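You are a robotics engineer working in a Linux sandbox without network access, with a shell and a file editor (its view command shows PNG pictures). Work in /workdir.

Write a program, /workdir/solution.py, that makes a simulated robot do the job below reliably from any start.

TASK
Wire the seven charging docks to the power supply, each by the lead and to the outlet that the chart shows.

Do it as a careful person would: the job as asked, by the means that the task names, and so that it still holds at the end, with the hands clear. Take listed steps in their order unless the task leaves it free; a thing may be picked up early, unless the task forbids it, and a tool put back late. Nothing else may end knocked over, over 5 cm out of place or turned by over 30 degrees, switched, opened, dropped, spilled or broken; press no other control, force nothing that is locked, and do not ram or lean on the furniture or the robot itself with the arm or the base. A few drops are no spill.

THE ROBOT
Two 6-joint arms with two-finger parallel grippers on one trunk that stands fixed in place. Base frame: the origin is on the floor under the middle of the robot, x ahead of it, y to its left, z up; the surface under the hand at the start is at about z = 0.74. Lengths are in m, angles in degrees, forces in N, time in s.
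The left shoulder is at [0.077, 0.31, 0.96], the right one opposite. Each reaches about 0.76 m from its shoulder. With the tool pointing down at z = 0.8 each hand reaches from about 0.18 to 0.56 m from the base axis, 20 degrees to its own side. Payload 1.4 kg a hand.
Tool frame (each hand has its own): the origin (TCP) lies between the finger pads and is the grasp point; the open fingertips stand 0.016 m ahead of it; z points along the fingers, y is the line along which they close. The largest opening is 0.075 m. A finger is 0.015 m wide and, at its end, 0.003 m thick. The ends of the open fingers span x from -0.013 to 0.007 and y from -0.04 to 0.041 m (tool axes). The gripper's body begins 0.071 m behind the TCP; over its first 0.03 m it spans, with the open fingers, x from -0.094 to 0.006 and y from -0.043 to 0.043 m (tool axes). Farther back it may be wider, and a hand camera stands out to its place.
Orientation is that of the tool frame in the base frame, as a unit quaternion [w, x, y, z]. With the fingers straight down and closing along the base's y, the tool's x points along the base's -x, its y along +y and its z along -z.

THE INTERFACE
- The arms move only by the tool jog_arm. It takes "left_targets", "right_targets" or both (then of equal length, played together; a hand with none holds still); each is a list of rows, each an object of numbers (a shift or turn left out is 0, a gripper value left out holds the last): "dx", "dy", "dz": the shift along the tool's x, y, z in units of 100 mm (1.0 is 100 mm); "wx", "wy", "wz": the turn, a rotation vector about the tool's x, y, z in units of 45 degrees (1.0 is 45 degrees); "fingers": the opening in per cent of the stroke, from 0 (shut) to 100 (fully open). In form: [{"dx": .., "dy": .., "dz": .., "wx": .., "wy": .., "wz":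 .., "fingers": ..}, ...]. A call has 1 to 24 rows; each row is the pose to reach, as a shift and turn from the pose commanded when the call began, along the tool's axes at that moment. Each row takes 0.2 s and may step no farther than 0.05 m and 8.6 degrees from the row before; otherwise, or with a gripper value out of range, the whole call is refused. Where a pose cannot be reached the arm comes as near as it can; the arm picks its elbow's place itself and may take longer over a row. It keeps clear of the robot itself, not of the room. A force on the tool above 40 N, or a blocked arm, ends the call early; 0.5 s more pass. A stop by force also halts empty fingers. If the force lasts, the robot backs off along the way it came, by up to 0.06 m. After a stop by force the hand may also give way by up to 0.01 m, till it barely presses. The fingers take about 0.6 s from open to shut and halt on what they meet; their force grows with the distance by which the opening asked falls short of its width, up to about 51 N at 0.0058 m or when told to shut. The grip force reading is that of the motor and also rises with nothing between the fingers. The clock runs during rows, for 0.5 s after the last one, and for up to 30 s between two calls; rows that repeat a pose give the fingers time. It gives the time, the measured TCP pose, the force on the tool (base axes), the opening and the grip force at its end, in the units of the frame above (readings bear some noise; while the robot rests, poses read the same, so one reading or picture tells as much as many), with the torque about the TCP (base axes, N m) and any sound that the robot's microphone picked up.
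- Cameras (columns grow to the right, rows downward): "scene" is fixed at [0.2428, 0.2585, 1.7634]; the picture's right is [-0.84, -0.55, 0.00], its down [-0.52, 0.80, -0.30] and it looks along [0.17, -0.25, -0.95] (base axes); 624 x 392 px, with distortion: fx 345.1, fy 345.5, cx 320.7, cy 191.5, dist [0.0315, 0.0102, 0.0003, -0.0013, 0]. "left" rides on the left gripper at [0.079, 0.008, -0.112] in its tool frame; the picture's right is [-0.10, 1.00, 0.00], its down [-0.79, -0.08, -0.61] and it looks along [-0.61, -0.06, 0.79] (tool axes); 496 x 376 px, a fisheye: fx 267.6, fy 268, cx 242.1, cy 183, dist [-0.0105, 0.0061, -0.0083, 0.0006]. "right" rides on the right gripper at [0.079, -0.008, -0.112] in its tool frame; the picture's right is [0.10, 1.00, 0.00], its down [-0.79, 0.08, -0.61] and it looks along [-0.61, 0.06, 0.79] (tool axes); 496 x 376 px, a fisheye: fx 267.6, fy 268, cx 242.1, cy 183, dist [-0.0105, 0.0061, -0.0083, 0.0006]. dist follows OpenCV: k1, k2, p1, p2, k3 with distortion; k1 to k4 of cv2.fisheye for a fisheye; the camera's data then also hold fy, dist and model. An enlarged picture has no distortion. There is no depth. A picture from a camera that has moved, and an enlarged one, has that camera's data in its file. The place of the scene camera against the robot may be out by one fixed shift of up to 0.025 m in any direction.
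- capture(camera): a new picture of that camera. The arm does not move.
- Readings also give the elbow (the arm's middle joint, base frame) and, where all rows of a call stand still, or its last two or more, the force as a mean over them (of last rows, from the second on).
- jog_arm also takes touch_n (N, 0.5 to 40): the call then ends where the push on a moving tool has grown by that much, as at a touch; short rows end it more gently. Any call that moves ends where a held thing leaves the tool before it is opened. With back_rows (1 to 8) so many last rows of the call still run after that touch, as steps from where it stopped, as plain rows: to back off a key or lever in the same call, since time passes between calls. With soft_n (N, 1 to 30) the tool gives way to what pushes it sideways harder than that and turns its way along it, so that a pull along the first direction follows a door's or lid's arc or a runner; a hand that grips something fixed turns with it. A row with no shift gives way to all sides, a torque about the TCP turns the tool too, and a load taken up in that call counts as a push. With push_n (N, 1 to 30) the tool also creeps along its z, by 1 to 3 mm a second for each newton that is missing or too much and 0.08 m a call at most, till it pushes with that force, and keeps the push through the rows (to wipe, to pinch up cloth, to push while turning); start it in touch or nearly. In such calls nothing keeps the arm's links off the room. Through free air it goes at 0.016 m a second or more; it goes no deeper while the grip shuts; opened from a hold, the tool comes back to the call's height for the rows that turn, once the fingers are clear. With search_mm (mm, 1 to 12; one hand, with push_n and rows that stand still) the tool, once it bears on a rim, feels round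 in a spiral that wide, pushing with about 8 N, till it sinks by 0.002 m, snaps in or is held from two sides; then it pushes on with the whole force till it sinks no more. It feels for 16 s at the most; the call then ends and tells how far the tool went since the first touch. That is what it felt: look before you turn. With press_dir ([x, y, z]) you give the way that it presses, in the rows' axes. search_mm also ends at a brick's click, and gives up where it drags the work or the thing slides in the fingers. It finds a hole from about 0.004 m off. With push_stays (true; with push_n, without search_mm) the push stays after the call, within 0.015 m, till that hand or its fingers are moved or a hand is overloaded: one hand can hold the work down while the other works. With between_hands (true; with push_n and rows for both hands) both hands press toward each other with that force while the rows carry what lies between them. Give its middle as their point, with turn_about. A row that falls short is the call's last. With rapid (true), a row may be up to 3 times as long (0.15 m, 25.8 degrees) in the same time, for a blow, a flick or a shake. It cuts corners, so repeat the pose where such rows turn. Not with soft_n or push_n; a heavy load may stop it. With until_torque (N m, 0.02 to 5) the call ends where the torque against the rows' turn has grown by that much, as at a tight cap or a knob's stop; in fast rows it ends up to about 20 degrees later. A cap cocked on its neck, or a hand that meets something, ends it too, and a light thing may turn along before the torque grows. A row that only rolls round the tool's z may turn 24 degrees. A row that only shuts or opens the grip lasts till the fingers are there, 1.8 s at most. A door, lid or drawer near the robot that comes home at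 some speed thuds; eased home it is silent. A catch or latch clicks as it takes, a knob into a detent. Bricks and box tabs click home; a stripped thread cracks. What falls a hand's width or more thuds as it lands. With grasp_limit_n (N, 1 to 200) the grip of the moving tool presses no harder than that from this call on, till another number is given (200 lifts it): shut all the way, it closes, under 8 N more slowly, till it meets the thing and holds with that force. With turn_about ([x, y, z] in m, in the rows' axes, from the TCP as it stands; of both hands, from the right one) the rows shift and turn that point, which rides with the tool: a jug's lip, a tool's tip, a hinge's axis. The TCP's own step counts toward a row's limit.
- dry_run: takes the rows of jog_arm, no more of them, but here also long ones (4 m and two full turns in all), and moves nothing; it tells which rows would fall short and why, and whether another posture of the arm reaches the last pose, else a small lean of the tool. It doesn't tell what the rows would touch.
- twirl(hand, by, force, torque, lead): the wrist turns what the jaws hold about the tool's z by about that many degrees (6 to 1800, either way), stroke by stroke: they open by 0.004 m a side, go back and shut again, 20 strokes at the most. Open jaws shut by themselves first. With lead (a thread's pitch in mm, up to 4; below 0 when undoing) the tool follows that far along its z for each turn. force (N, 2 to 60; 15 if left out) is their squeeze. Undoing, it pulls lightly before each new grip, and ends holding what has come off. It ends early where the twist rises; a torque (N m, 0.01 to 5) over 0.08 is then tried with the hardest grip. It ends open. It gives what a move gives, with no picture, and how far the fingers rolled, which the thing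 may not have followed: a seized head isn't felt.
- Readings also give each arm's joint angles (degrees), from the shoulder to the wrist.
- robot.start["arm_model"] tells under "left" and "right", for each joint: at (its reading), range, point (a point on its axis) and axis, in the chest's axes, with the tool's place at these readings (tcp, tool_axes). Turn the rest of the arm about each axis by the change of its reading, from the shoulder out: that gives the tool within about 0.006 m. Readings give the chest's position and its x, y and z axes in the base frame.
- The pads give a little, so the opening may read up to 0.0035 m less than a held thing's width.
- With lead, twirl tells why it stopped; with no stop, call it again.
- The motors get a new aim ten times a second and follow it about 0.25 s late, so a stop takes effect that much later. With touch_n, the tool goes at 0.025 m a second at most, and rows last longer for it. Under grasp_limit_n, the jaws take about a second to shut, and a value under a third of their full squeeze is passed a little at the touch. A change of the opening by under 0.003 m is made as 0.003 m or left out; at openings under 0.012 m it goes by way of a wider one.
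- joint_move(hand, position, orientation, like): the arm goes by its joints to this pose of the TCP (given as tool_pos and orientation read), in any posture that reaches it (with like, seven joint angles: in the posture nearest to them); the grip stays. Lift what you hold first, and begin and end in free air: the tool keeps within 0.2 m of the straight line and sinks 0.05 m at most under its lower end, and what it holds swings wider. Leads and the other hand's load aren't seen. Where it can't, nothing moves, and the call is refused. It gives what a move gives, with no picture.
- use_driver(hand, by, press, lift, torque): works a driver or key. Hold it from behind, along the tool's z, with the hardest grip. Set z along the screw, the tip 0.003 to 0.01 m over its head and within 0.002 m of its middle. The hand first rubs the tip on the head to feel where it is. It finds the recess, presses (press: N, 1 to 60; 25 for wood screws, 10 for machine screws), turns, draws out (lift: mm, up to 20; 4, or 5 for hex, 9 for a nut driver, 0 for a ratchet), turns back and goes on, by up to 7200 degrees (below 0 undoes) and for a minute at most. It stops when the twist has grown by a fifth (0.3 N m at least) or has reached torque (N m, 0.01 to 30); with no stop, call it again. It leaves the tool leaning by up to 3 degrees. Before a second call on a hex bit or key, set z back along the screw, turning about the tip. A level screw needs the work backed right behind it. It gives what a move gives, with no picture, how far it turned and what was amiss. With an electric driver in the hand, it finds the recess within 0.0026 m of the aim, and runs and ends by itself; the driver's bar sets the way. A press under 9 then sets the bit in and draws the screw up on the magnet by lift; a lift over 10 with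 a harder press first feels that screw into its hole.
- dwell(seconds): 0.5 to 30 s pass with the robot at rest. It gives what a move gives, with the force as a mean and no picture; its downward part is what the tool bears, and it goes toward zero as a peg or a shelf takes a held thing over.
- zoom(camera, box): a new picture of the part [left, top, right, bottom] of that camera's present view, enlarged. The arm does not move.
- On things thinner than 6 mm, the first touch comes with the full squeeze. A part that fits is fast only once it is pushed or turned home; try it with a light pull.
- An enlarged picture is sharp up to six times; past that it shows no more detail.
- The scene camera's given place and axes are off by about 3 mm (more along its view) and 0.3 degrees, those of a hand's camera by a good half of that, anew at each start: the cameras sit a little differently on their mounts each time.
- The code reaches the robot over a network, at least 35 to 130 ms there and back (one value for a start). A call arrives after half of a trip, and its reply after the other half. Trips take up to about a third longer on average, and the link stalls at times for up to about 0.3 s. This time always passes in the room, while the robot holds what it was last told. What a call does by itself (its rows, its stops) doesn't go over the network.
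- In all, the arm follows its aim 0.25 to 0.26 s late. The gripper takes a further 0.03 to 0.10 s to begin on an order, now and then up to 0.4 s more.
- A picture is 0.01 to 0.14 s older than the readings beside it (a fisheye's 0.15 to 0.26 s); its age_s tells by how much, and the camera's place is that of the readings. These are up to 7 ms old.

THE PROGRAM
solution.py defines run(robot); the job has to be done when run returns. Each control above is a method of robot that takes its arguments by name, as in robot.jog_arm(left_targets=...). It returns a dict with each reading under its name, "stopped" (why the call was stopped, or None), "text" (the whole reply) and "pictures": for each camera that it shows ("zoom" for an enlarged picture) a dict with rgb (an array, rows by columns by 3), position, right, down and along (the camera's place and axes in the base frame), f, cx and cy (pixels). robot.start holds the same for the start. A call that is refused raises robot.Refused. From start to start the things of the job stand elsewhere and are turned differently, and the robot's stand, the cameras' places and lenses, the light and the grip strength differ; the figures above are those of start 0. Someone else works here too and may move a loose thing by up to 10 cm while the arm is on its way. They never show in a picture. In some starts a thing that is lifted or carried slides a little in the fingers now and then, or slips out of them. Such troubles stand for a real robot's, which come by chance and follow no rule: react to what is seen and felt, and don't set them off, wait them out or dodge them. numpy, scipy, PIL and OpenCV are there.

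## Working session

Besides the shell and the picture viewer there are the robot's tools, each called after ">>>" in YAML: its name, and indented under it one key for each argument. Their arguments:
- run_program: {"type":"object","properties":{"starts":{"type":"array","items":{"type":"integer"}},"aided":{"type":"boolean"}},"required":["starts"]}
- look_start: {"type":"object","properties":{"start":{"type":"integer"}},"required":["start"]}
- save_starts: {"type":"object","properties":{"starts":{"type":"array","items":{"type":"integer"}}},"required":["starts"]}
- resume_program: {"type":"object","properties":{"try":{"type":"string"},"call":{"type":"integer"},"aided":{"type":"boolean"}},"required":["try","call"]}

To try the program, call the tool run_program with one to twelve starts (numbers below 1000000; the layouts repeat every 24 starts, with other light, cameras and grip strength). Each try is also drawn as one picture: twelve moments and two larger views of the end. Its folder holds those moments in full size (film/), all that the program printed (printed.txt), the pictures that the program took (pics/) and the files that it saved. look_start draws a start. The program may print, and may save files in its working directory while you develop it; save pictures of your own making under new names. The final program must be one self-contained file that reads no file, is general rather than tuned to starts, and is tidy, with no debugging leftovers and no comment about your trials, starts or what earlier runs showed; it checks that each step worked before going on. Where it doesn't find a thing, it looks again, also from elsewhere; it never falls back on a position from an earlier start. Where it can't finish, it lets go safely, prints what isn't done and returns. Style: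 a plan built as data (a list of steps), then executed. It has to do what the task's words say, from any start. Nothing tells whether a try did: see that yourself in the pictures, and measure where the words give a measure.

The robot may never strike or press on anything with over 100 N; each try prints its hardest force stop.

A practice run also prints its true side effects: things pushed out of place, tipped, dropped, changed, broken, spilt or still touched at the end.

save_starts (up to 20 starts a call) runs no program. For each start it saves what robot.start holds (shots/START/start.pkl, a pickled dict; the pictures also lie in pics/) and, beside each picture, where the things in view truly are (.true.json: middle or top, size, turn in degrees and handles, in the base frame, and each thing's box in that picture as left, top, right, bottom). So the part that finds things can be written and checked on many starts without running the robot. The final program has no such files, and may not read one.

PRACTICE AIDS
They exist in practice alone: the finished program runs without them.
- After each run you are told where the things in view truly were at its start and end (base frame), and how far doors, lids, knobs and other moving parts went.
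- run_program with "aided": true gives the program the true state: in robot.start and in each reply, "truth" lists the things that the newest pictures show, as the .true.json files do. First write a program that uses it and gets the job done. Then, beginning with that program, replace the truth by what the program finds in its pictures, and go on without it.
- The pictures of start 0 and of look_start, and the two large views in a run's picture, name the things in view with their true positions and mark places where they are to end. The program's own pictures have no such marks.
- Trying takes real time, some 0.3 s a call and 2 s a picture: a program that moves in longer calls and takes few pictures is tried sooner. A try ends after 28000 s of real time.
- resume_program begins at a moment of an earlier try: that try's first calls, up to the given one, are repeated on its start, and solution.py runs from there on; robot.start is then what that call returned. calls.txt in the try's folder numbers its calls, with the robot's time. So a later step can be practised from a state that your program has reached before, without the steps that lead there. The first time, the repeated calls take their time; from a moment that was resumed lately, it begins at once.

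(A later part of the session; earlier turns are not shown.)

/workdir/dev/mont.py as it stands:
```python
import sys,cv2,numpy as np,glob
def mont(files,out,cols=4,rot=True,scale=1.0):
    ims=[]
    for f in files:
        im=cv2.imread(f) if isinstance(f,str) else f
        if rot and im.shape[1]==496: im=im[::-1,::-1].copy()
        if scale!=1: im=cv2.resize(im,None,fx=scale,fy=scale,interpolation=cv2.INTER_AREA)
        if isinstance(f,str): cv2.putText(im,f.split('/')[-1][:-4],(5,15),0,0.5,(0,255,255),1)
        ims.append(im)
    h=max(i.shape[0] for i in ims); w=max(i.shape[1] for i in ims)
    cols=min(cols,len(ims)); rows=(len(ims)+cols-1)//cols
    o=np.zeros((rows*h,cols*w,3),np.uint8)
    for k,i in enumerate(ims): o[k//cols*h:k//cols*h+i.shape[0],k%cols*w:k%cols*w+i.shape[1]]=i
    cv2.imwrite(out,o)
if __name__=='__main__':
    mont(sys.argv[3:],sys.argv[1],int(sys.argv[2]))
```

```bash
cd /workdir; cat src/d_arm.py src/e_cell.py
```

```text
# ----------------------------------------------------------------------------------- the arms

JOINTS = [0, 1, 3, 4, 5, 6]  # the readings hold a third joint that does not exist
STIFFNESS = np.array([80, 80, 80, 10, 10, 10])  # of the joints, in N m per radian
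SHOULDER_AND_ELBOW, WRIST = [0, 1, 2], [3, 4]
STROKE = 75 * MM


class Arm:
    """One arm with its camera. It moves to true poses in the station frame.

    The true pose is base @ chain(joints + offsets), with the base, the joints' offsets and the
    camera's mount learned from every picture that shows the station.
    """

    def __init__(self, robot, name):
        self.robot, self.name = robot, name
        self.side = 1 if name == "left" else -1
        start = robot.start
        model = start["arm_model"][name]
        chest = pose(squared_up(np.array(start["chest axes"]).T), start["chest position"])
        self.zero = np.array(model["at"])[JOINTS] * DEG
        self.limits = np.array(model["range"])[JOINTS].T * DEG
        self.pivots = apply(chest, np.array(model["point"])[JOINTS])
        self.axes = unit(np.array(model["axis"])[JOINTS] @ chest[:3, :3].T)
        self.home = chest @ pose(squared_up(np.array(model["tool_axes"]).T), model["tcp"])
        self.lens = start["pictures"][name]
        self.mount = np.linalg.inv(self.home) @ camera_pose(self.lens)
        self.errors = np.zeros(18)
        self.sightings = []
        self.friction = np.array([[0.45, 0.95, 0.75, 0.7, 0.68, 0.5]] * 2) * DEG
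        self.joints = self.zero
        self.sounds = []
        self.read(start)
        self.command = self.chain(self.joints)[0]

    # Kinematics.

    def chain(self, joints):
        """The tool's pose in the base frame at these joint angles, and its Jacobian."""
        T, axes, pivots = np.eye(4), [], []
        for axis, pivot, angle in zip(self.axes, self.pivots, joints - self.zero):
            axes.append(T[:3, :3] @ axis)
            pivots.append(apply(T, pivot))
            R = turn(axis * angle)
            T = T @ pose(R, pivot - R @ pivot)
        T = T @ self.home
        return T, np.vstack([np.cross(axes, T[:3, 3] - np.array(pivots)).T, np.transpose(axes)])

    def solve(self, T, joints):
        """The joint angles for a pose in the base frame, and whether they reach it."""
        for _ in range(30):
            reached, jacobian = self.chain(joints)
            error = difference(T, reached)
            if np.abs(error).max() < 1e-5:
                return joints, True
            step = np.linalg.solve(jacobian.T @ jacobian + 1e-5 * np.eye(6), jacobian.T @ error)
            joints = np.clip(joints + step * min(1, 0.5 / np.abs(step).max()), *self.limits)
        return joints, False

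    def true_poses(self, joints, errors):
        """The true poses of the tool and of the camera."""
        tool = pose(turn(errors[3:6]), errors[:3]) @ self.chain(joints + errors[6:12])[0]
        return tool, tool @ pose(turn(errors[15:]), errors[12:15]) @ self.mount

    @property
    def base(self):
        return pose(turn(self.errors[3:6]), self.errors[:3])

    @property
    def tool(self):
        return self.true_poses(self.joints, self.errors)[0]

    @property
    def camera(self):
        return self.true_poses(self.joints, self.errors)[1]

    def joints_for(self, T, near=None):
        offsets = self.errors[6:12]
        near = self.joints if near is None else near
        joints, reached = self.solve(np.linalg.inv(self.base) @ T, near + offsets)
        return joints - offsets, reached

    def slope(self, joints, point):
        """How a point of the tool moves in the station frame with each joint."""
        T, jacobian = self.chain(joints + self.errors[6:12])
        return self.base[:3, :3] @ (jacobian[:3] + np.cross(jacobian[3:].T, T[:3, :3] @ point).T)

    def ease(self, T):
        """How far the joints stay from their limits at a true pose; below 0 if out of reach."""
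        joints, reached = self.joints_for(T, np.array([0, 35, 100, 25, 90, 0]) * DEG)
        low, high = joints - self.limits[0], self.limits[1] - joints
        low[2] -= 22 * DEG
        return min(low.min(), high.min()) if reached else -1.0

    # Readings and calibration.

    def read(self, reply):
        w, x, y, z = reply[f"{self.name}_orientation"]
        T = pose(Rotation.from_quat([x, y, z, w]).as_matrix(), reply[f"{self.name}_tool_pos"])
        self.joints = self.solve(T, np.array(reply[f"{self.name}_joint angles"])[JOINTS] * DEG)[0]
        self.width = reply[f"{self.name}_width"]
        self.sounds.append(str(reply.get("heard", "")))
        self.reply = reply

    def learn(self, camera, information):
        """Takes in one more true camera pose, measured at the present joint angles."""
        floor = np.diag(np.r_[[0.4 * MM] * 3, [0.13 * DEG] * 3] ** 2)
        spread = np.linalg.inv(information + np.diag([1e2] * 3 + [1e1] * 3)) + floor
        self.sightings.append((self.joints, camera, np.linalg.cholesky(np.linalg.inv(spread)).T))
        scale = np.r_[[1.0] * 3, 1 * DEG, 1 * DEG, 20 * DEG, 0.2 * DEG, [0.8 * DEG] * 2,
                      [3 * DEG] * 3, [1.5 * MM] * 3, [0.2 * DEG] * 3]

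        def misfit(errors):
            return np.array([weight @ difference(seen, self.true_poses(joints, errors)[1])
                             for joints, seen, weight in self.sightings[-40:] + self.sightings[:-40][:10]])

        for _ in range(3 if len(self.sightings) < 4 else 1):
            miss = misfit(self.errors)
            slope = np.array([(misfit(self.errors + 1e-6 * e) - miss).ravel() for e in np.eye(18)]).T / 1e-6
            size = np.linalg.norm(miss, axis=1)
            weight = np.repeat(1 / (1 + (size / (8 + 2 * np.median(size))) ** 2), 6)
            if len(self.sightings) < 8:
                weight[:] = 1
            normal = slope.T @ (slope * weight[:, None]) + np.diag(scale ** -2)
            pull = slope.T @ (weight * miss.ravel()) + self.errors / scale ** 2
            self.errors = self.errors - np.linalg.solve(normal, pull)

    def look(self, points=None, box=None):
        """An enlarged picture round these points of the station frame, or of this box."""
        if box is None:
            local = apply(np.linalg.inv(self.camera), points)
            radial = np.maximum(np.hypot(local[:, 0], local[:, 1]), 1e-9)
            bent = np.arctan2(radial, local[:, 2]) / radial * self.lens["f"]
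            pixels = local[:, :2] * bent[:, None] + (self.lens["cx"], self.lens["cy"])
            size = np.array(self.lens["rgb"].shape[1::-1])
            low, high = (np.clip(corner, 0, size) for corner in (pixels.min(axis=0), pixels.max(axis=0)))
            half = np.maximum((high - low) / 2, 40)
            middle = np.clip((low + high) / 2, half, size - half)
            box = np.r_[middle - half, middle + half]
        for _ in range(4):
            before = self.camera
            reply = self.robot.zoom(camera=self.name, box=[int(round(side)) for side in box])
            picture = reply["pictures"]["zoom"]
            self.joints = self.solve(camera_pose(picture) @ np.linalg.inv(self.mount), self.joints)[0]
            drift = difference(self.camera, before)
            if np.linalg.norm(drift[:3]) + 0.15 * np.linalg.norm(drift[3:]) < 0.5 * MM:
                break
            self.read(self.robot.dwell(seconds=0.5))
        return View(picture, self.camera)

    # Motion.

    def send(self, commands, opening=None, **options):
        """Plays commanded poses (base frame) as rows. Returns why it stopped early, or None."""
        steps, last = [], self.command
        for T in commands:
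            gap = difference(T, last)
            count = int(max(np.linalg.norm(gap[:3]) / 0.045, np.linalg.norm(gap[3:]) / (8 * DEG))) + 1
            steps += [nudged(last, gap * (k + 1) / count) for k in range(count)]
            last = T
        for first in range(0, len(steps), 24):
            rows = []
            for T in steps[first:first + 24]:
                local = np.linalg.inv(self.command) @ T
                values = np.r_[local[:3, 3] / 0.1, turn_vector(local[:3, :3]) / (45 * DEG)]
                rows.append(dict(zip(("dx", "dy", "dz", "wx", "wy", "wz"), map(float, values))))
                if opening is not None:
                    rows[-1]["fingers"] = float(100 * opening / STROKE)
            self.read(self.robot.jog_arm(**{f"{self.name}_targets": rows}, **options))
            self.command = T
            if self.reply["stopped"]:
                self.command = self.chain(self.joints)[0]
                return self.reply["stopped"]
        return None

    def track(self, path, free=True, **options):
        """Follows a path of joint angles, leading each joint by the lag its friction causes."""
        commands, last, way = [], self.joints, np.zeros(6)
        for joints in path:
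            moving = np.abs(joints - last) > 0.04 * DEG
            way = np.where(moving, np.sign(joints - last), way)
            last = np.where(moving, joints, last)
            aim = joints + way * np.where(way > 0, *self.friction)
            commands.append(self.chain(aim)[0])
        stopped = self.send(commands, **options)
        if free and not stopped:
            for j in np.flatnonzero(way):
                lag = np.clip(way[j] * (aim[j] - self.joints[j]), 0.1 * DEG, 1.8 * DEG)
                self.friction[int(way[j] < 0), j] += 0.35 * (lag - self.friction[int(way[j] < 0), j])
        return stopped

    def move(self, *targets, pace=30 * MM, **options):
        """Goes along straight lines through true poses, pace metres a row, and ends gently."""
        marks, lengths, last = [self.joints], [0.0], self.tool
        for target in targets:
            gap = difference(target, last)
            rows = max(np.linalg.norm(gap[:3]) / pace, np.linalg.norm(gap[3:]) / (6.5 * DEG))
            count = int(rows) + 2
            for k in range(count):
                joints, reached = self.joints_for(nudged(last, gap * (k + 1) / count), marks[-1])
                lengths.append(lengths[-1] + max(rows / count, np.abs(joints - marks[-1]).max() / (8 * DEG), 1e-6))
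                marks.append(joints)
            if not reached:
                raise Trouble(f"the {self.name} arm does not reach there")
            last = target
        steady = np.linspace(0, lengths[-1], int(lengths[-1]) + 2)[1:]
        stops = np.r_[steady[:-1], steady[-1] - np.array([0.5, 0.2, 0.05, 0]) * steady[0]]
        return self.track(np.array([np.interp(stops, lengths, column) for column in np.transpose(marks)]).T,
                          **options)

    def joints_toward(self, point, goal, which, axes):
        """Joint angles that bring a point of the tool to goal along some axes, by some joints."""
        joints = self.joints.copy()
        for _ in range(3):
            error = goal - apply(self.true_poses(joints, self.errors)[0], point)
            joints[which] += np.linalg.lstsq(axes @ self.slope(joints, point)[:, which], axes @ error, rcond=None)[0]
        return joints

    def creep(self, point, goal, **options):
        """Takes a point of the tool a short way to goal with the wrist held still."""
        step = self.joints_toward(point, goal, SHOULDER_AND_ELBOW, np.eye(3)) - self.joints
        step[np.abs(step) < 0.15 * DEG] = 0
        return self.track([self.joints + step * share for share in (0.1, 0.35, 0.65, 0.9, 1)], **options)

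    def trim(self, point, goal, axes, tolerance=0.6 * MM):
        """Brings a point of the tool to goal along two axes by the wrist, which moves finely."""
        for _ in range(4):
            if np.abs(axes @ (goal - apply(self.tool, point))).max() < tolerance:
                break
            step = np.clip(self.joints_toward(point, goal, WRIST, axes) - self.joints, -3 * DEG, 3 * DEG)
            step[np.abs(step) < 0.1 * DEG] = 0
            self.track([self.joints + step] * 2)

    def press(self, target, point, forces):
        """Holds a true pose while a point of the tool pushes along x with these forces in turn.

        Each joint is led by just the angle that its spring needs, so the tool does not tip.
        """
        joints = self.joints_for(target)[0]
        lead = self.slope(joints, point)[0] / STIFFNESS
        return self.send([self.chain(joints + lead * force)[0] for force in forces])

    def relax(self):
        """Takes all push off the joints."""
        self.send([self.chain(self.joints)[0]] * 2)

    def grip(self, opening, **options):
        return self.send([self.command] * 2, opening, **options)


# ------------------------------------------------------------------- getting to know the place

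TILT = 30 * DEG
WIDE = (95, 20, 395, 320)  # a part of the hand camera's picture round the fingers


def box_round(middle, reach):
    return np.asarray(middle) + np.array(list(np.ndindex(2, 2, 2))) * 2 * np.asarray(reach) - reach


def hand_points():
    """Points on the outside of the nearly shut fingers, the gripper's body and the camera."""
    slices = ((16, -6, 6, 14), (5, -15, 6, 16), (-10, -28, 6, 19), (-30, -45, 6, 28), (-55, -66, 6, 40),
              (-71, -94, 6, 45), (-101, -94, 6, 50), (-88, 60, 95, 30), (-125, 60, 110, 30))
    return np.array([(x, side * half, z) for z, front, back, half in slices
                     for x in np.linspace(front, back, 3) for side in (-1, 0, 1)]) * MM


HAND = hand_points()
# The supply, the docks on their riser and the devices in them: front, half width, top.
BLOCKS = np.array([(0, 152, 20), (70, 325, 40), (75, 305, 70), (108, 300, 160)]) * MM


def clearance(tool):
    """How far the hand stays from the station at this pose; below 0 if it would hit it."""
    x, y, z = apply(tool, HAND).T[:, :, None]
    return np.maximum.reduce([BLOCKS[:, 0] - x, np.abs(y) - BLOCKS[:, 1], z - BLOCKS[:, 2]]).min()


def take_bearings(arm, view):
    """Places a view by the sockets it shows and teaches the arm. Returns whether that worked."""
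    prior = view.camera
    if len(arm.sightings) < 5:
        result = recognise_station(view)
    else:
        holes, result = find_holes(view), None
        slack = np.r_[[2 * MM] * 3, [0.6 * DEG] * 3]
        for tolerance in (0.025, 0.008, 0.003):
            which, pixels = pair_up(view, holes, tolerance * view.focal)
            result = fit_camera(view, HOLES[which], pixels, prior, slack) if len(which) >= 2 else None
        view.placed = result is not None
    if result is None:
        view.camera = prior
        return False
    if len(arm.sightings) == 0:
        arm.errors[:3] = view.camera[:3, 3] - prior[:3, 3]
    arm.learn(view.camera, result[1])
    return True


def park(arm):
    """Lifts a hand out of the other one's way, beside its own shoulder."""
    rest = arm.base @ tool_pose([0.30, arm.side * 0.36, 1.0], 0)
    if np.linalg.norm(arm.tool[:3, 3] - rest[:3, 3]) > 30 * MM:
        lifted = shifted(arm.tool, [0, 0, max(0, rest[2, 3] - 0.1 - arm.tool[2, 3])])
        arm.move(lifted, rest, pace=45 * MM)


def calibrate(arm):
    """Finds the station and looks at it from several postures to learn the arm's errors."""
    for x, y, z in ((0.36, 0.08, 0.92), (0.36, -0.03, 0.92), (0.33, 0.2, 0.92), (0.3, 0.08, 0.95)):
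        arm.move(tool_pose([x, arm.side * y, z], 25 * DEG), pace=45 * MM)
        if take_bearings(arm, arm.look(box=WIDE)):
            break
    else:
        raise Trouble(f"the {arm.name} hand does not find the power supply")
    for x, y, z, tilt, heading in ((-90, 0, 110, 35, -15), (-70, 60, 80, 20, 10), (-80, 150, 90, 35, -15),
                                   (-90, 200, 130, 20, -35), (-130, 120, 150, 10, 0), (-70, 90, 90, 35, 0),
                                   (-60, 20, 80, 30, 0)):
        target = tool_pose(np.array([x, arm.side * y, z]) * MM, tilt * DEG, arm.side * heading * DEG)
        if arm.ease(target) > 0:
            arm.move(target, pace=40 * MM)
            take_bearings(arm, arm.look(box=WIDE))
    if len(arm.sightings) < 5:
        raise Trouble(f"the {arm.name} hand sees too little of the station")
```

```bash
cd /workdir; cat src/f_job.py; cat dev/tail_rec.py; cat dev/off.py; cat dev/vw.py
```

```text
# ------------------------------------------------------------------------------------ the job

OPENING = 22 * MM
UP = np.array([0, 0, 1.0])
ON_TABLE = np.r_[10 * MM, 10 * MM, 2.5 * MM, 1e-6, 4 * DEG, 20 * DEG]  # slack of a lying plug
IN_HAND = np.r_[4 * MM, 2 * MM, 1.5 * MM, 1e-6, 6 * DEG, 2 * DEG]  # slack of a held plug


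def holding(tilt=TILT, along=9 * MM, shallower=0.0, reverse=False):
    """The pose of a held plug in the tool frame."""
    return np.linalg.inv(tool_pose([0, 0, 0], tilt)) @ plug_pose(along, 0, -10.2 * MM - shallower, np.pi * reverse)


def seated(socket, short=0.0):
    """The pose of a plug in a socket, or this far short of it."""
    return pose(position=SOCKETS[socket] - [HALF + short, 0, 0])


def tool_for(plug, hold):
    return plug @ np.linalg.inv(hold)


def clutter(view, colour, plug, along):
    """The shares of the room for the fingers, and of the plug's back, that other things take."""
    masks = {name: mask for name, (_, mask) in colour_layers(view).items()}
    everything = np.any(list(masks.values()), axis=0)
    others = np.any([mask for name, mask in masks.items() if name != colour], axis=0)

    def share(mask, xs, ys, z):
        grid = np.stack(np.broadcast_arrays(xs[:, None] * MM, ys * MM, z), axis=-1)
        return sample(mask.astype(np.float32), view.project(apply(plug, grid))).mean()

    beside = np.arange(9.5, 15.1)
    flanks = max(share(everything, np.arange(-1, 13) - along / MM, side * beside, -5 * MM) for side in (-1, 1))
    return flanks, share(others, np.arange(-16, 15), np.arange(-6, 7), RADIUS)


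class Job:
    """Knows where the plugs lie and which are in, and carries out the plan's steps."""

    def __init__(self, robot):
        self.arms = {name: Arm(robot, name) for name in ("left", "right")}
        self.ready = []
        self.lying = {colour: [] for colour in COLOURS}
        self.plugged = {}
        self.overview = None

    def use(self, arm):
        """Gets the other arm out of this one's way."""
        for other in self.arms.values():
            if other is not arm:
                park(other)
        return arm

    def get_bearings(self, hand):
        arm = self.use(self.arms[hand])
        calibrate(arm)
        self.ready.append(arm)
        for y in (60 * MM, 280 * MM):
            self.survey(arm, arm.side * y, COLOURS)

    # Finding plugs.

    def survey(self, arm, y, colours, back=0.0):
        """Looks down on the table round y and notes the loose plugs of these colours there."""
        spots = (tool_pose([-150 * MM - back, y * share, 150 * MM], 15 * DEG - 2 * back) for share in (1, 0.8, 0.6))
        spot = next((spot for spot in spots if arm.ease(spot) > 0), None)
        if spot is None:
            return
        self.use(arm).move(spot, pace=45 * MM, opening=STROKE)
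        area = (-220 * MM - 1.6 * back, 65 * MM, y - 170 * MM, y + 170 * MM)
        view = self.overview = arm.look([(x, side, TABLE) for x in area[:2] for side in area[2:]])
        for colour in colours:
            found = [plug for plug, _ in find_plugs(view, colour, area) if self.is_loose(view, colour, plug)]
            self.lying[colour] = found + [plug for plug in self.lying[colour] if abs(plug[1, 3] - y) > 150 * MM
                                          and all(np.linalg.norm(plug[:3, 3] - p[:3, 3]) > 25 * MM for p in found)]
            say("survey", arm.name, round(y * 1000), colour, [show(p) for p in found])

    def is_loose(self, view, colour, plug):
        """Whether a plug that seems to lie on the table is neither plugged in nor the station."""
        eye = view.camera[:3, 3]
        for socket in (socket for socket, lead in self.plugged.items() if lead == colour):
            if np.linalg.norm(np.cross(seated(socket)[:3, 3] - eye, unit(plug[:3, 3] - eye))) < 10 * MM:
                return False
        return not on_station(plug[:3, 3], 5 * MM)

    def find(self, colour, socket):
        """Looks for the loose plugs of a lead: where they were last, then all over the table."""
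        target = SOCKETS[socket][1]
        hint = np.mean([plug[1, 3] for plug in self.lying[colour]]) if self.lying[colour] else target
        places = sorted(np.arange(-300, 301, 150) * MM, key=lambda y: abs(y - hint))
        wanted = self.nearest_arm(target)
        for y, back in [(hint, 0)] + [(y, back) for back in (0, 70 * MM) for y in places]:
            near = wanted.ease(tool_pose([-150 * MM, y, 150 * MM], 15 * DEG)) > 0
            self.lying[colour] = []
            self.survey(wanted if near else self.nearest_arm(y), y, [colour], back)
            if self.lying[colour]:
                return self.lying[colour]
        raise Trouble(f"no loose {colour} plug is in sight")

    def nearest_arm(self, y):
        return min(self.ready, key=lambda arm: abs(apply(arm.base, [0, arm.side * 0.31, 0])[1] - y))

    def inspect(self, arm, colour, plug):
        """Looks down on a plug from close by. Returns its pose and the picture."""
        heading = heading_of(plug)
        spots = (tool_pose(plug[:3, 3] + turn([0, 0, heading * share]) @ [10 * MM - back, 0, 115 * MM], tilt * DEG,
                           heading * share) for share in (1, 0.5, 0) for back in (0, 40 * MM) for tilt in (15, 21))
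        spot = next((spot for spot in spots if arm.ease(spot) > 0 and clearance(spot) > 10 * MM), None)
        if spot is None:
            raise Trouble(f"the {colour} plug cannot be looked at")
        self.use(arm).move(spot, pace=40 * MM, opening=STROKE)
        view = arm.look(box_round(plug[:3, 3], [55 * MM, 55 * MM, 0]))
        x, y = plug[:2, 3]
        found = [p for p, _ in find_plugs(view, colour, (x - 50 * MM, x + 50 * MM, y - 50 * MM, y + 50 * MM))
                 if self.is_loose(view, colour, p) and np.linalg.norm(p[:3, 3] - plug[:3, 3]) < 25 * MM]
        if not found:
            raise Trouble(f"the {colour} plug is no longer where it was")
        return min(found, key=lambda p: np.linalg.norm(p[:3, 3] - plug[:3, 3])), view

    # Choosing how to take a plug.

    def can_grasp(self, arm, plug, hold):
        tool = tool_for(plug, hold)
        return clearance(tool) > 1 * MM and min(arm.ease(tool), arm.ease(shifted(tool, UP * 80 * MM))) > 1 * DEG

    def can_insert(self, arm, socket, hold):
        tool = tool_for(seated(socket), hold)
        return min(arm.ease(tool), arm.ease(shifted(tool, UP * 45 * MM))) > 1 * DEG

    def choose(self, plugs, colour, socket):
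        """The best plug for a socket, the arm and the fingers' tilt; and whether that arm can do it all."""
        options = []
        for plug in plugs:
            flanks, back = clutter(self.overview, colour, plug, 9 * MM)
            for arm, tilt, reverse in itertools.product(self.ready, (TILT, TILT + 6 * DEG), (False, True)):
                hold = holding(tilt, reverse=reverse)
                if self.can_grasp(arm, plug, hold):
                    direct = not reverse and self.can_insert(arm, socket, hold)
                    cost = (np.linalg.norm(plug[:3, 3] - SOCKETS[socket]) + 0.3 * flanks + 2 * back + (not direct)
                            + reverse + 0.5 * (tilt - TILT) + 0.02 * (arm is not self.nearest_arm(SOCKETS[socket][1])))
                    options.append((cost, len(options), plug, arm, tilt, reverse, direct))
        if not options:
            raise Trouble(f"no hand can get at the {colour} plug")
        return min(options)[2:]

    def free_spot(self, arm, colour, socket, plug, hold):
        """A bare place to lay a held plug down, from where it can be taken to its socket."""
        taken = np.any([mask for _, mask in colour_layers(self.overview).values()], axis=0).astype(np.float32)
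        room = np.stack(np.broadcast_arrays(np.arange(-24, 27, 2)[:, None], np.arange(-22, 23, 2), -5), axis=-1) * MM
        anchors = [SOCKETS[other] for other, lead in self.plugged.items() if lead == colour]
        options = []
        for x, y, heading in itertools.product(range(-180, -50, 20), range(-300, 301, 20), (0, -30, 30, -70, 70)):
            spot = plug_pose(x * MM, y * MM, TABLE + RADIUS, heading * DEG)
            way = np.linalg.norm(spot[:3, 3] - plug[:3, 3])
            if way > 25 * MM and all(np.linalg.norm(spot[:3, 3] - anchor) < 0.27 for anchor in anchors):
                pixels = self.overview.project(apply(spot, room))
                crowd = sample(taken, pixels).mean() + 0.05 * (1 - self.overview.inside(pixels).mean())
                options.append((way + 3 * crowd + 0.15 * abs(heading * DEG), len(options), spot))
        takers = [(other, holding(tilt)) for other in self.ready for tilt in (TILT, TILT + 6 * DEG)
                  if self.can_insert(other, socket, holding(tilt))]
        for _, _, spot in sorted(options):
            if self.can_grasp(arm, spot, hold) and any(self.can_grasp(other, shifted(spot, [0, -other.side * 25 * MM, 0]), grip)
                                                       for other, grip in takers):
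                return spot
        raise Trouble(f"there is no place to lay the {colour} plug down")

    # Handling plugs.

    def pick(self, arm, colour, plug, hold):
        """Takes a plug and lifts it a little. Returns its pose in the hand."""
        arm.move(shifted(tool_for(plug, hold), UP * 75 * MM), shifted(tool_for(plug, hold), UP * 28 * MM),
                 opening=OPENING)
        view = arm.look(box_round(plug[:3, 3], [28 * MM, 28 * MM, 12 * MM]))
        plug, agreement = fit_plug(view, colour, plug, np.r_[4 * MM, 4 * MM, 1.5 * MM, 1e-6, 3 * DEG, 3 * DEG], 5 * MM)
        say("hover", show(plug), round(agreement, 2))
        if agreement < 0.4:
            raise Trouble(f"the {colour} plug is no longer where it was")
        cradle, middle = hold[:3, 3], plug[:3, 3]
        arm.move(shifted(tool_for(plug, hold), UP * 8 * MM), pace=10 * MM)
        arm.trim(cradle, middle, plug[:3, :2].T, 1 * MM)
        arm.creep(cradle, middle - UP * 1 * MM, free=False)
        say("down", (apply(arm.tool, cradle) - middle) * 1000)
        arm.grip(0)
        if arm.width > 14.3 * MM:
            say("too wide", arm.width)
            arm.grip(OPENING - 2 * MM)
            arm.creep(cradle, middle + UP * 4 * MM, free=False)
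            arm.grip(0)
        say("grip", arm.width)
        if not 12 * MM < arm.width < 14.3 * MM:
            raise Trouble(f"the fingers did not close on the {colour} plug alone")
        taken = np.linalg.inv(plug) @ arm.tool @ hold
        hold = hold @ pose(position=-taken[:3, 3] * [1, 0, 1])
        arm.move(shifted(arm.tool, UP * 25 * MM), pace=10 * MM)
        return self.check_hold(arm, colour, hold)[0]

    def check_hold(self, arm, colour, hold, also=()):
        """Measures how the plug sits in the fingers. Returns that and the picture."""
        if arm.width < 12 * MM:
            raise Trouble(f"the {colour} plug slipped out of the fingers")
        view = arm.look(np.vstack([apply(arm.tool @ hold, box_round([0, 0, 0], [20 * MM, 16 * MM, 14 * MM])), *also]))
        plug, agreement = fit_plug(view, colour, arm.tool @ hold, IN_HAND)
        say("held", show(tool_pose([0, 0, 0], TILT) @ np.linalg.inv(arm.tool) @ plug), round(agreement, 2),
            "expected", show(tool_pose([0, 0, 0], TILT) @ hold))
        if agreement < 0.35:
            raise Trouble(f"the {colour} plug sits badly in the fingers")
        return np.linalg.inv(arm.tool) @ plug, view

    def carry(self, arm, hold, *plugs, height):
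        """Takes the held plug over to the first pose at this height, then through the poses."""
        start, goal = arm.tool @ hold, plugs[0]
        way = [shifted(plug, UP * max(0, height - plug[2, 3])) for plug in (start, goal)] + list(plugs)
        if arm.move(*(tool_for(plug, hold) for plug in way), pace=25 * MM):
            raise Trouble("the hand was stopped on its way")

    def lay_down(self, arm, colour, hold, spot):
        self.carry(arm, hold, shifted(spot, UP * 10 * MM), height=15 * MM)
        arm.creep(hold[:3, 3], spot[:3, 3], free=False)
        self.let_go(arm)
        self.lying[colour] = [spot]

    def let_go(self, arm):
        """Opens the fingers a little and lifts them clear."""
        arm.relax()
        arm.grip(OPENING)
        arm.move(shifted(arm.tool, UP * 35 * MM - arm.tool[:3, 2] * 15 * MM), pace=12 * MM)

    def insert(self, arm, colour, socket, hold):
        """Lines the held plug up with the socket by sight and pushes it home."""
        mouth, across = SOCKETS[socket], np.eye(3)[1:]
        height = max(mouth[2] + 20 * MM, 50 * MM)
        self.carry(arm, hold, seated(socket, 42 * MM), seated(socket, 22 * MM), height=height)
        take_bearings(arm, arm.look(box=WIDE))
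        for attempt, aside in enumerate(np.array([(0, 0, 0), (0, 0, 0), (0, 0, 2), (0, 0, -2), (0, 2, 0), (0, -2, 0)]) * MM):
            hold, view = self.check_hold(arm, colour, hold, box_round(mouth, [0, 10 * MM, 10 * MM]))
            if np.linalg.norm(difference(arm.tool @ hold, seated(socket))[4:]) > 2.5 * DEG:
                arm.move(tool_for(seated(socket, 32 * MM), hold), tool_for(seated(socket, 22 * MM), hold), pace=8 * MM)
                hold, view = self.check_hold(arm, colour, hold, box_round(mouth, [0, 10 * MM, 10 * MM]))
            pixel = find_socket(view, mouth)
            goal = (mouth if pixel is None else view.on_plane(pixel, 0, mouth[0])) + aside
            tip = apply(hold, TIP)
            say("socket", round(view.vote, 2), (goal - mouth) * 1000, "tip", (apply(arm.tool, tip) - goal) * 1000)
            arm.trim(tip, goal, across, 1.5 * MM)
            arm.creep(tip, goal - [2.5 * MM, 0, 0])
            arm.trim(tip, goal, across)
            say("near", (apply(arm.tool, tip) - goal) * 1000)
            arm.creep(tip, goal + [4 * MM, 0, 0], free=False)
            say("poke", (apply(arm.tool, tip) - goal) * 1000)
            if self.push_home(arm, hold, goal):
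                return
            arm.move(tool_for(seated(socket, 32 * MM), hold), tool_for(seated(socket, 22 * MM), hold), pace=8 * MM,
                     free=False)
        raise Trouble(f"the {colour} plug does not go into {socket}")

    def push_home(self, arm, hold, mouth):
        """Pushes lightly to feel whether the barrel is in the hole, then firmly till it snaps."""
        tip = apply(hold, TIP)

        def push(depth, *forces):
            arm.press(tool_for(pose(position=mouth - TIP + [depth, 0, 0]), hold), tip, forces)
            say("  push", forces, (apply(arm.tool, tip) - mouth) * 1000, arm.reply.get("heard", ""), arm.reply["stopped"] or "")
            return apply(arm.tool, tip)[0]

        arm.sounds.clear()
        touch = push(5 * MM, 3, 4)
        if push(8 * MM, 7, 10, 12, 12) - touch < 3 * MM and not any("snap" in sound for sound in arm.sounds):
            arm.relax()
            return False
        for forces in ((15, 18, 20, 20), (12, 18, 23, 25, 25), (12, 18, 24, 30, 30)):
            if any("snap" in sound for sound in arm.sounds):
                break
            push(12 * MM, *forces)
        return True

    def shortfall(self, arm, colour, socket):
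        """How far a plug stands out of its socket, as seen from here; None if it is not there."""
        view = arm.look(box_round(seated(socket)[:3, 3], [28 * MM, 22 * MM, 12 * MM]))
        plug, agreement = fit_plug(view, colour, seated(socket), np.r_[5 * MM, 2 * MM, 1 * MM, 1e-6, 2 * DEG, 2 * DEG], 5 * MM)
        say("shortfall", socket, show(np.linalg.inv(seated(socket)) @ plug), round(agreement, 2))
        return seated(socket)[0, 3] - plug[0, 3] if agreement > 0.5 else None

    # The steps of the plan.

    def connect(self, colour, socket):
        """Puts one plug of a lead into a socket."""
        for _ in range(4):
            plug, arm, tilt, reverse, direct = self.choose(self.find(colour, socket), colour, socket)
            plug, view = self.inspect(arm, colour, plug)
            (flanks, back), along = min(((clutter(view, colour, plug, along * MM), along * MM) for along in (9, 11, 7, 13)),
                                        key=lambda option: round(option[0][0], 1))
            hold = holding(tilt, along, 3.5 * MM * (flanks > 0.08), reverse)
            say("choice", arm.name, show(plug), "tilt", round(tilt / DEG), "reverse", reverse, "direct", direct,
                "flanks", round(flanks, 2), "back", round(back, 2), "along", along)
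            spot = None if direct and back < 0.05 else self.free_spot(arm, colour, socket, plug, hold)
            hold = self.pick(arm, colour, plug, hold)
            if spot is None:
                break
            say("relay to", show(spot))
            self.lay_down(arm, colour, hold, spot)
        else:
            raise Trouble(f"the {colour} plug cannot be brought to {socket}")
        self.lying[colour] = [p for p in self.lying[colour] if np.linalg.norm(p[:3, 3] - plug[:3, 3]) > 20 * MM]
        self.lying[colour] = [shifted(p, [0, 0.4 * (SOCKETS[socket][1] - plug[1, 3]), 0]) for p in self.lying[colour]]
        self.insert(arm, colour, socket, hold)
        self.let_go(arm)
        if self.shortfall(arm, colour, socket) is None:
            raise Trouble(f"the {colour} plug did not stay in {socket}")
        self.plugged[socket] = colour
        arm.move(shifted(arm.tool, [-25 * MM, 0, max(0, 110 * MM - arm.tool[2, 3])]))

    def recover(self):
        """Frees the hands after a step that went wrong, laying down whatever they hold."""
        for arm in self.ready:
            if arm.tool[2, 3] < 100 * MM or 1 * MM < arm.width < 18 * MM:
                arm.relax()
                if 12 * MM < arm.width < 18 * MM and arm.tool[2, 3] > 5 * MM:
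                    x, y, z = arm.tool[:3, 3]
                    back = shifted(arm.tool, [min(0, -70 * MM - x), 0, 0])
                    arm.move(back, shifted(back, UP * (TABLE + 22 * MM - z)), pace=15 * MM, free=False)
                self.let_go(arm)
                arm.move(shifted(arm.tool, UP * max(0, 110 * MM - arm.tool[2, 3])))

    def finish(self):
        for arm in self.arms.values():
            park(arm)


def make_plan():
    """The steps, as (method of Job, arguments)."""
    plan = [("get_bearings", ("left",)), ("get_bearings", ("right",))]
    leads = {colour: (f"outlet {outlet}", f"{dock} dock") for outlet, colour, dock in CHART}
    order = ("red", "green", "white", "blue", "purple", "orange", "yellow")
    if MODE == "A":
        plan += [("connect", (colour, leads[colour][0])) for colour in order]
        plan += [("connect", (colour, leads[colour][1])) for colour in order[::-1]]
    else:
        plan += [("connect", (colour, socket)) for colour in order for socket in leads[colour]]
    return plan + [("finish", ())]


def run(robot):
    job = Job(robot)
    for name, arguments in make_plan():
        for attempt in range(3):
            say("=====", name, arguments, attempt)
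            try:
                getattr(job, name)(*arguments)
                break
            except Trouble as trouble:
                say("TROUBLE", trouble)
                job.recover()
        else:
            print("not done:", name, *arguments)
        robot.capture(camera="scene")


# ---- development recorder
import pickle as _pickle, time as _time, traceback as _tb
np.set_printoptions(suppress=True, precision=2, linewidth=170)
_LOG = {"calls": [], "views": []}
class _Rec:
    def __init__(s, robot):
        s.r = robot; s.start = robot.start; s.Refused = robot.Refused
    def __getattr__(s, n):
        def f(**k):
            t = _time.time()
            r = getattr(s.r, n)(**k)
            _LOG["calls"].append((n, k, {a: b for a, b in r.items() if a != "pictures"}, _time.time() - t))
            return r
        return f
_look = Arm.look
def _rec_look(self, *a, **k):
    v = _look(self, *a, **k)
    import sys
    d = dict(hand=self.name, camera0=v.camera.copy(), tool=self.tool, focal=v.focal, centre=v.centre, n=len(_LOG["calls"]), width=self.width,
             tag="/".join(sys._getframe(i).f_code.co_name for i in (3, 2, 1)), view=v)
    for old in _LOG["views"][-8:-7]:
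        if "view" in old: old["camera"] = old.pop("view").camera
    _LOG["views"].append(d)
    return v
Arm.look = _rec_look
def say(*a):
    print(f"[c{len(_LOG['calls'])} v{len(_LOG['views']) - 1}]", *a)
_run = run
def run(robot):
    t = _time.time()
    try:
        _run(_Rec(robot))
    finally:
        for d in _LOG["views"]:
            if "view" in d: d["camera"] = d.pop("view").camera
        _pickle.dump(_LOG, open("log.pkl", "wb"))
        print("real time", round(_time.time() - t), "in calls", round(sum(c[3] for c in _LOG["calls"])))
def show(p):
    return "(%.1f %.1f %.1f h%.1f p%.1f)" % (*(p[:3, 3] * 1000), heading_of(p) / DEG, pitch_of(p) / DEG)
"""offline helpers: load the src modules and recorded views"""
import glob,pickle,sys,os
import numpy as np,cv2
np.set_printoptions(suppress=True,precision=2,linewidth=190)
for f in sorted(glob.glob('/workdir/src/[a-z]_*.py')): exec(compile(open(f).read(),f,'exec'))
sys.path.insert(0,'/workdir/dev')
from mont import mont
SC=np.r_[[1000]*3,[57.3]*3]
class Run:
    def __init__(s,name):
        s.dir=glob.glob(f'/workdir/runs/{name}*')[0]
        s.log=pickle.load(open(s.dir+'/log.pkl','rb'))
        s.files=sorted(glob.glob(s.dir+'/pics/*zoom.png'),key=lambda f:int(os.path.basename(f).split('_')[0]))
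        s.views=s.log['views']; s.calls=s.log['calls']
        z=np.cumsum([c[0]=='zoom' for c in s.calls]); s.files=[s.files[z[d['n']-1]-1] for d in s.views]
    def view(s,k,placed=False):
        d=s.views[k]
        v=View(dict(rgb=cv2.imread(s.files[k])[:,:,::-1],f=d['focal'],cx=d['centre'][0],cy=d['centre'][1]),d['camera' if placed else 'camera0'].copy())
        v.tool=d['tool']; return v
def draw(v,plugs=(),pts=(),up=1):
    im=np.ascontiguousarray(v.rgb[:,:,::-1]).astype(np.uint8)
    for p in plugs:
        o,_=outline(v,p)
        for x,y in v.project(apply(p,o)): cv2.circle(im,(int(x*16),int(y*16)),12,(255,0,255),-1,cv2.LINE_AA,4)
        x,y=v.project(apply(p,TIP)); cv2.circle(im,(int(x*16),int(y*16)),30,(0,255,255),1,cv2.LINE_AA,4)
    for x,y in pts: cv2.circle(im,(int(x*16),int(y*16)),20,(0,0,255),-1,cv2.LINE_AA,4)
    return im
exec(open('/workdir/dev/off.py').read())
ims=[]
for a in sys.argv[2:]:
    if 'start' in a: r=Run(a); continue
    im=cv2.imread(r.files[int(a)])[::-1,::-1].copy()
    cv2.putText(im,r.dir.split('/')[-1]+' v'+a+' '+r.views[int(a)]['tag'].split('/')[-1],(5,15),0,0.5,(0,255,255),1); ims.append(im)
mont(ims,'/workdir/v/a.png',int(sys.argv[1]),rot=False)
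```

```bash
cd /workdir; cat dev/exp4.py; ls runs; python3 - <<'E'
import pickle
d=pickle.load(open('runs/013_start0/dry.pkl','rb'))
print(len(d))
for r in d[:12]:
    print(r[:4], len(r[4])); print(r[5][:900]); print()
E
```

```text
def _run(robot):
    arm=Arm(robot,'right'); L=Arm(robot,'left')
    def rowfor(a,T):
        local=np.linalg.inv(a.command)@T
        v=np.r_[local[:3,3]/0.1,turn_vector(local[:3,:3])/(45*DEG)]
        return dict(zip(("dx","dy","dz","wx","wy","wz"),map(float,v)))
    def jm(a,T):
        x,y,z,w=Rotation.from_matrix(T[:3,:3]).as_quat()
        t0=a.reply['time_s']
        rep=robot.joint_move(hand=a.name,position=[float(v) for v in T[:3,3]],orientation=[float(w),float(x),float(y),float(z)],like=a.reply[a.name+'_joint angles'])
        q0=a.joints; a.read(rep); a.command=T
        print('jm',round(rep['time_s']-t0,2),(a.joints-q0)/DEG,'lag',(a.solve(T,a.joints)[0]-a.joints)/DEG, rep['text'].split('\n')[-1])
    L.move(tool_pose([0.30,0.36,1.0],0),pace=45*MM)
    arm.move(tool_pose([0.40,-0.12,0.86],30*DEG),pace=45*MM)
    for k in range(3): jm(arm,arm.chain(arm.joints)[0])
    for d in (1,-1,1,-1):
        arm.move(shifted(arm.tool,[0.02*d,0.02*d,0.01*d]),pace=10*MM)
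        print('lag',(arm.solve(arm.command,arm.joints)[0]-arm.joints)/DEG)
    for k in range(4):
        arm.read(robot.dwell(seconds=0.5)); print('lag',(arm.solve(arm.command,arm.joints)[0]-arm.joints)/DEG)
    out=[]
    for tilt in (10,30):
      for z in (0.76,0.87):
        for h in (-70,-35,0,35,70):
          for y in (0.15,0.05,-0.05,-0.15,-0.25):
            A=tool_pose([0.43,y,z],tilt*DEG,h*DEG)
            if arm.ease(A)<0: A=tool_pose([0.36,y,z],tilt*DEG,h*DEG)
            if arm.ease(A)<0: continue
            Ts=[tool_pose([x,y,z],tilt*DEG,h*DEG) for x in np.arange(A[0,3],0.17,-0.012)]
            rep=robot.dry_run(right_targets=[rowfor(arm,T) for T in Ts])
            out.append((tilt,z,h,y,Ts,rep['text']))
            if len(out)<4: print(rep.keys(),rep['text'])
    _pickle.dump(out,open('dry.pkl','wb'))
003_start0
004_start16
005_start16
006_start16
007_start0
007_start21
007_start6
008_start16
009_start16
010_start16
011_start16
012_start0
012_start16
012_start21
012_start6
013_start0
83
(10, 0.76, -70, 0.05) 22
right hand would fall short: row 8, 9, 10, 11, 12, 13, 14, 15, 16, 17, 18, 19, 20, 21, 22 (row 8: joint 6 at its end (1 is at the shoulder); short by 0.014 m and 0.0 degrees; no clear posture reaches the last pose from here)

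(10, 0.76, -70, -0.05) 22
right hand would fall short: row 15, 16, 17, 18, 19, 20, 21, 22 (row 15: joint 6 at its end (1 is at the shoulder); short by 0.008 m and 0.0 degrees; no clear posture reaches the last pose from here)

(10, 0.76, -70, -0.15) 22
right hand would fall short: row 19, 20, 21, 22 (row 19: the arm would meet the robot's body; short by 0.015 m and 0.0 degrees; no clear posture reaches the last pose from here)

(10, 0.76, -70, -0.25) 22
right hand would fall short: row 19, 20, 21, 22 (row 19: the arm would meet the robot's body; short by 0.015 m and 0.0 degrees; no clear posture reaches the last pose from here)

(10, 0.76, -35, 0.05) 22
right hand would fall short: row 15, 16, 17, 18, 19, 20, 21, 22 (row 15: the arm would meet the robot's body; short by 0.005 m and 0.0 degrees; no clear posture reaches the last pose from here)

(10, 0.76, -35, -0.05) 22
right hand would fall short: row 15, 16, 17, 18, 19, 20, 21, 22 (row 15: the arm would meet the robot's body; short by 0.005 m and 0.0 degrees; no clear posture reaches the last pose from here)

(10, 0.76, -35, -0.15) 22
right hand would fall short: row 15, 16, 17, 18, 19, 20, 21, 22 (row 15: the arm would meet the robot's body; short by 0.005 m and 0.0 degrees; no clear posture reaches the last pose from here)

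(10, 0.76, -35, -0.25) 22
right hand would fall short: row 15, 16, 17, 18, 19, 20, 21, 22 (row 15: the arm would meet the robot's body; short by 0.004 m and 0.0 degrees; no clear posture reaches the last pose from here)

(10, 0.76, 0, 0.05) 22
right hand would fall short: row 14, 15, 16, 17, 18, 19, 20, 21, 22 (row 14: the arm would meet the robot's body; short by 0.006 m and 0.0 degrees; no clear posture reaches the last pose from here; it does with the tool turned by [-10.0, 11.0, -2.0] degrees about the base axes)

(10, 0.76, 0, -0.05) 22
right hand would fall short: row 14, 15, 16, 17, 18, 19, 20, 21, 22 (row 14: the arm would meet the robot's body; short by 0.006 m and 0.0 degrees; no clear posture reaches the last pose from here; it does with the tool turned by [-10.0, 11.0, -2.0] degrees about the base axes)

(10, 0.76, 0, -0.15) 22
right hand would fall short: row 14, 15, 16, 17, 18, 19, 20, 21, 22 (row 14: the arm would meet the robot's body; short by 0.006 m and 0.0 degrees; no clear posture reaches the last pose from here; it does with the tool turned by [-10.0, 11.0, -2.0] degrees about the base axes)

(10, 0.76, 0, -0.25) 22
right hand would fall short: row 14, 15, 16, 17, 18, 19, 20, 21, 22 (row 14: the arm would meet the robot's body; short by 0.006 m and 0.0 degrees; no clear posture reaches the last pose from here; it does with the tool turned by [-21.0, 21.0, -4.0] degrees about the base axes)
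```

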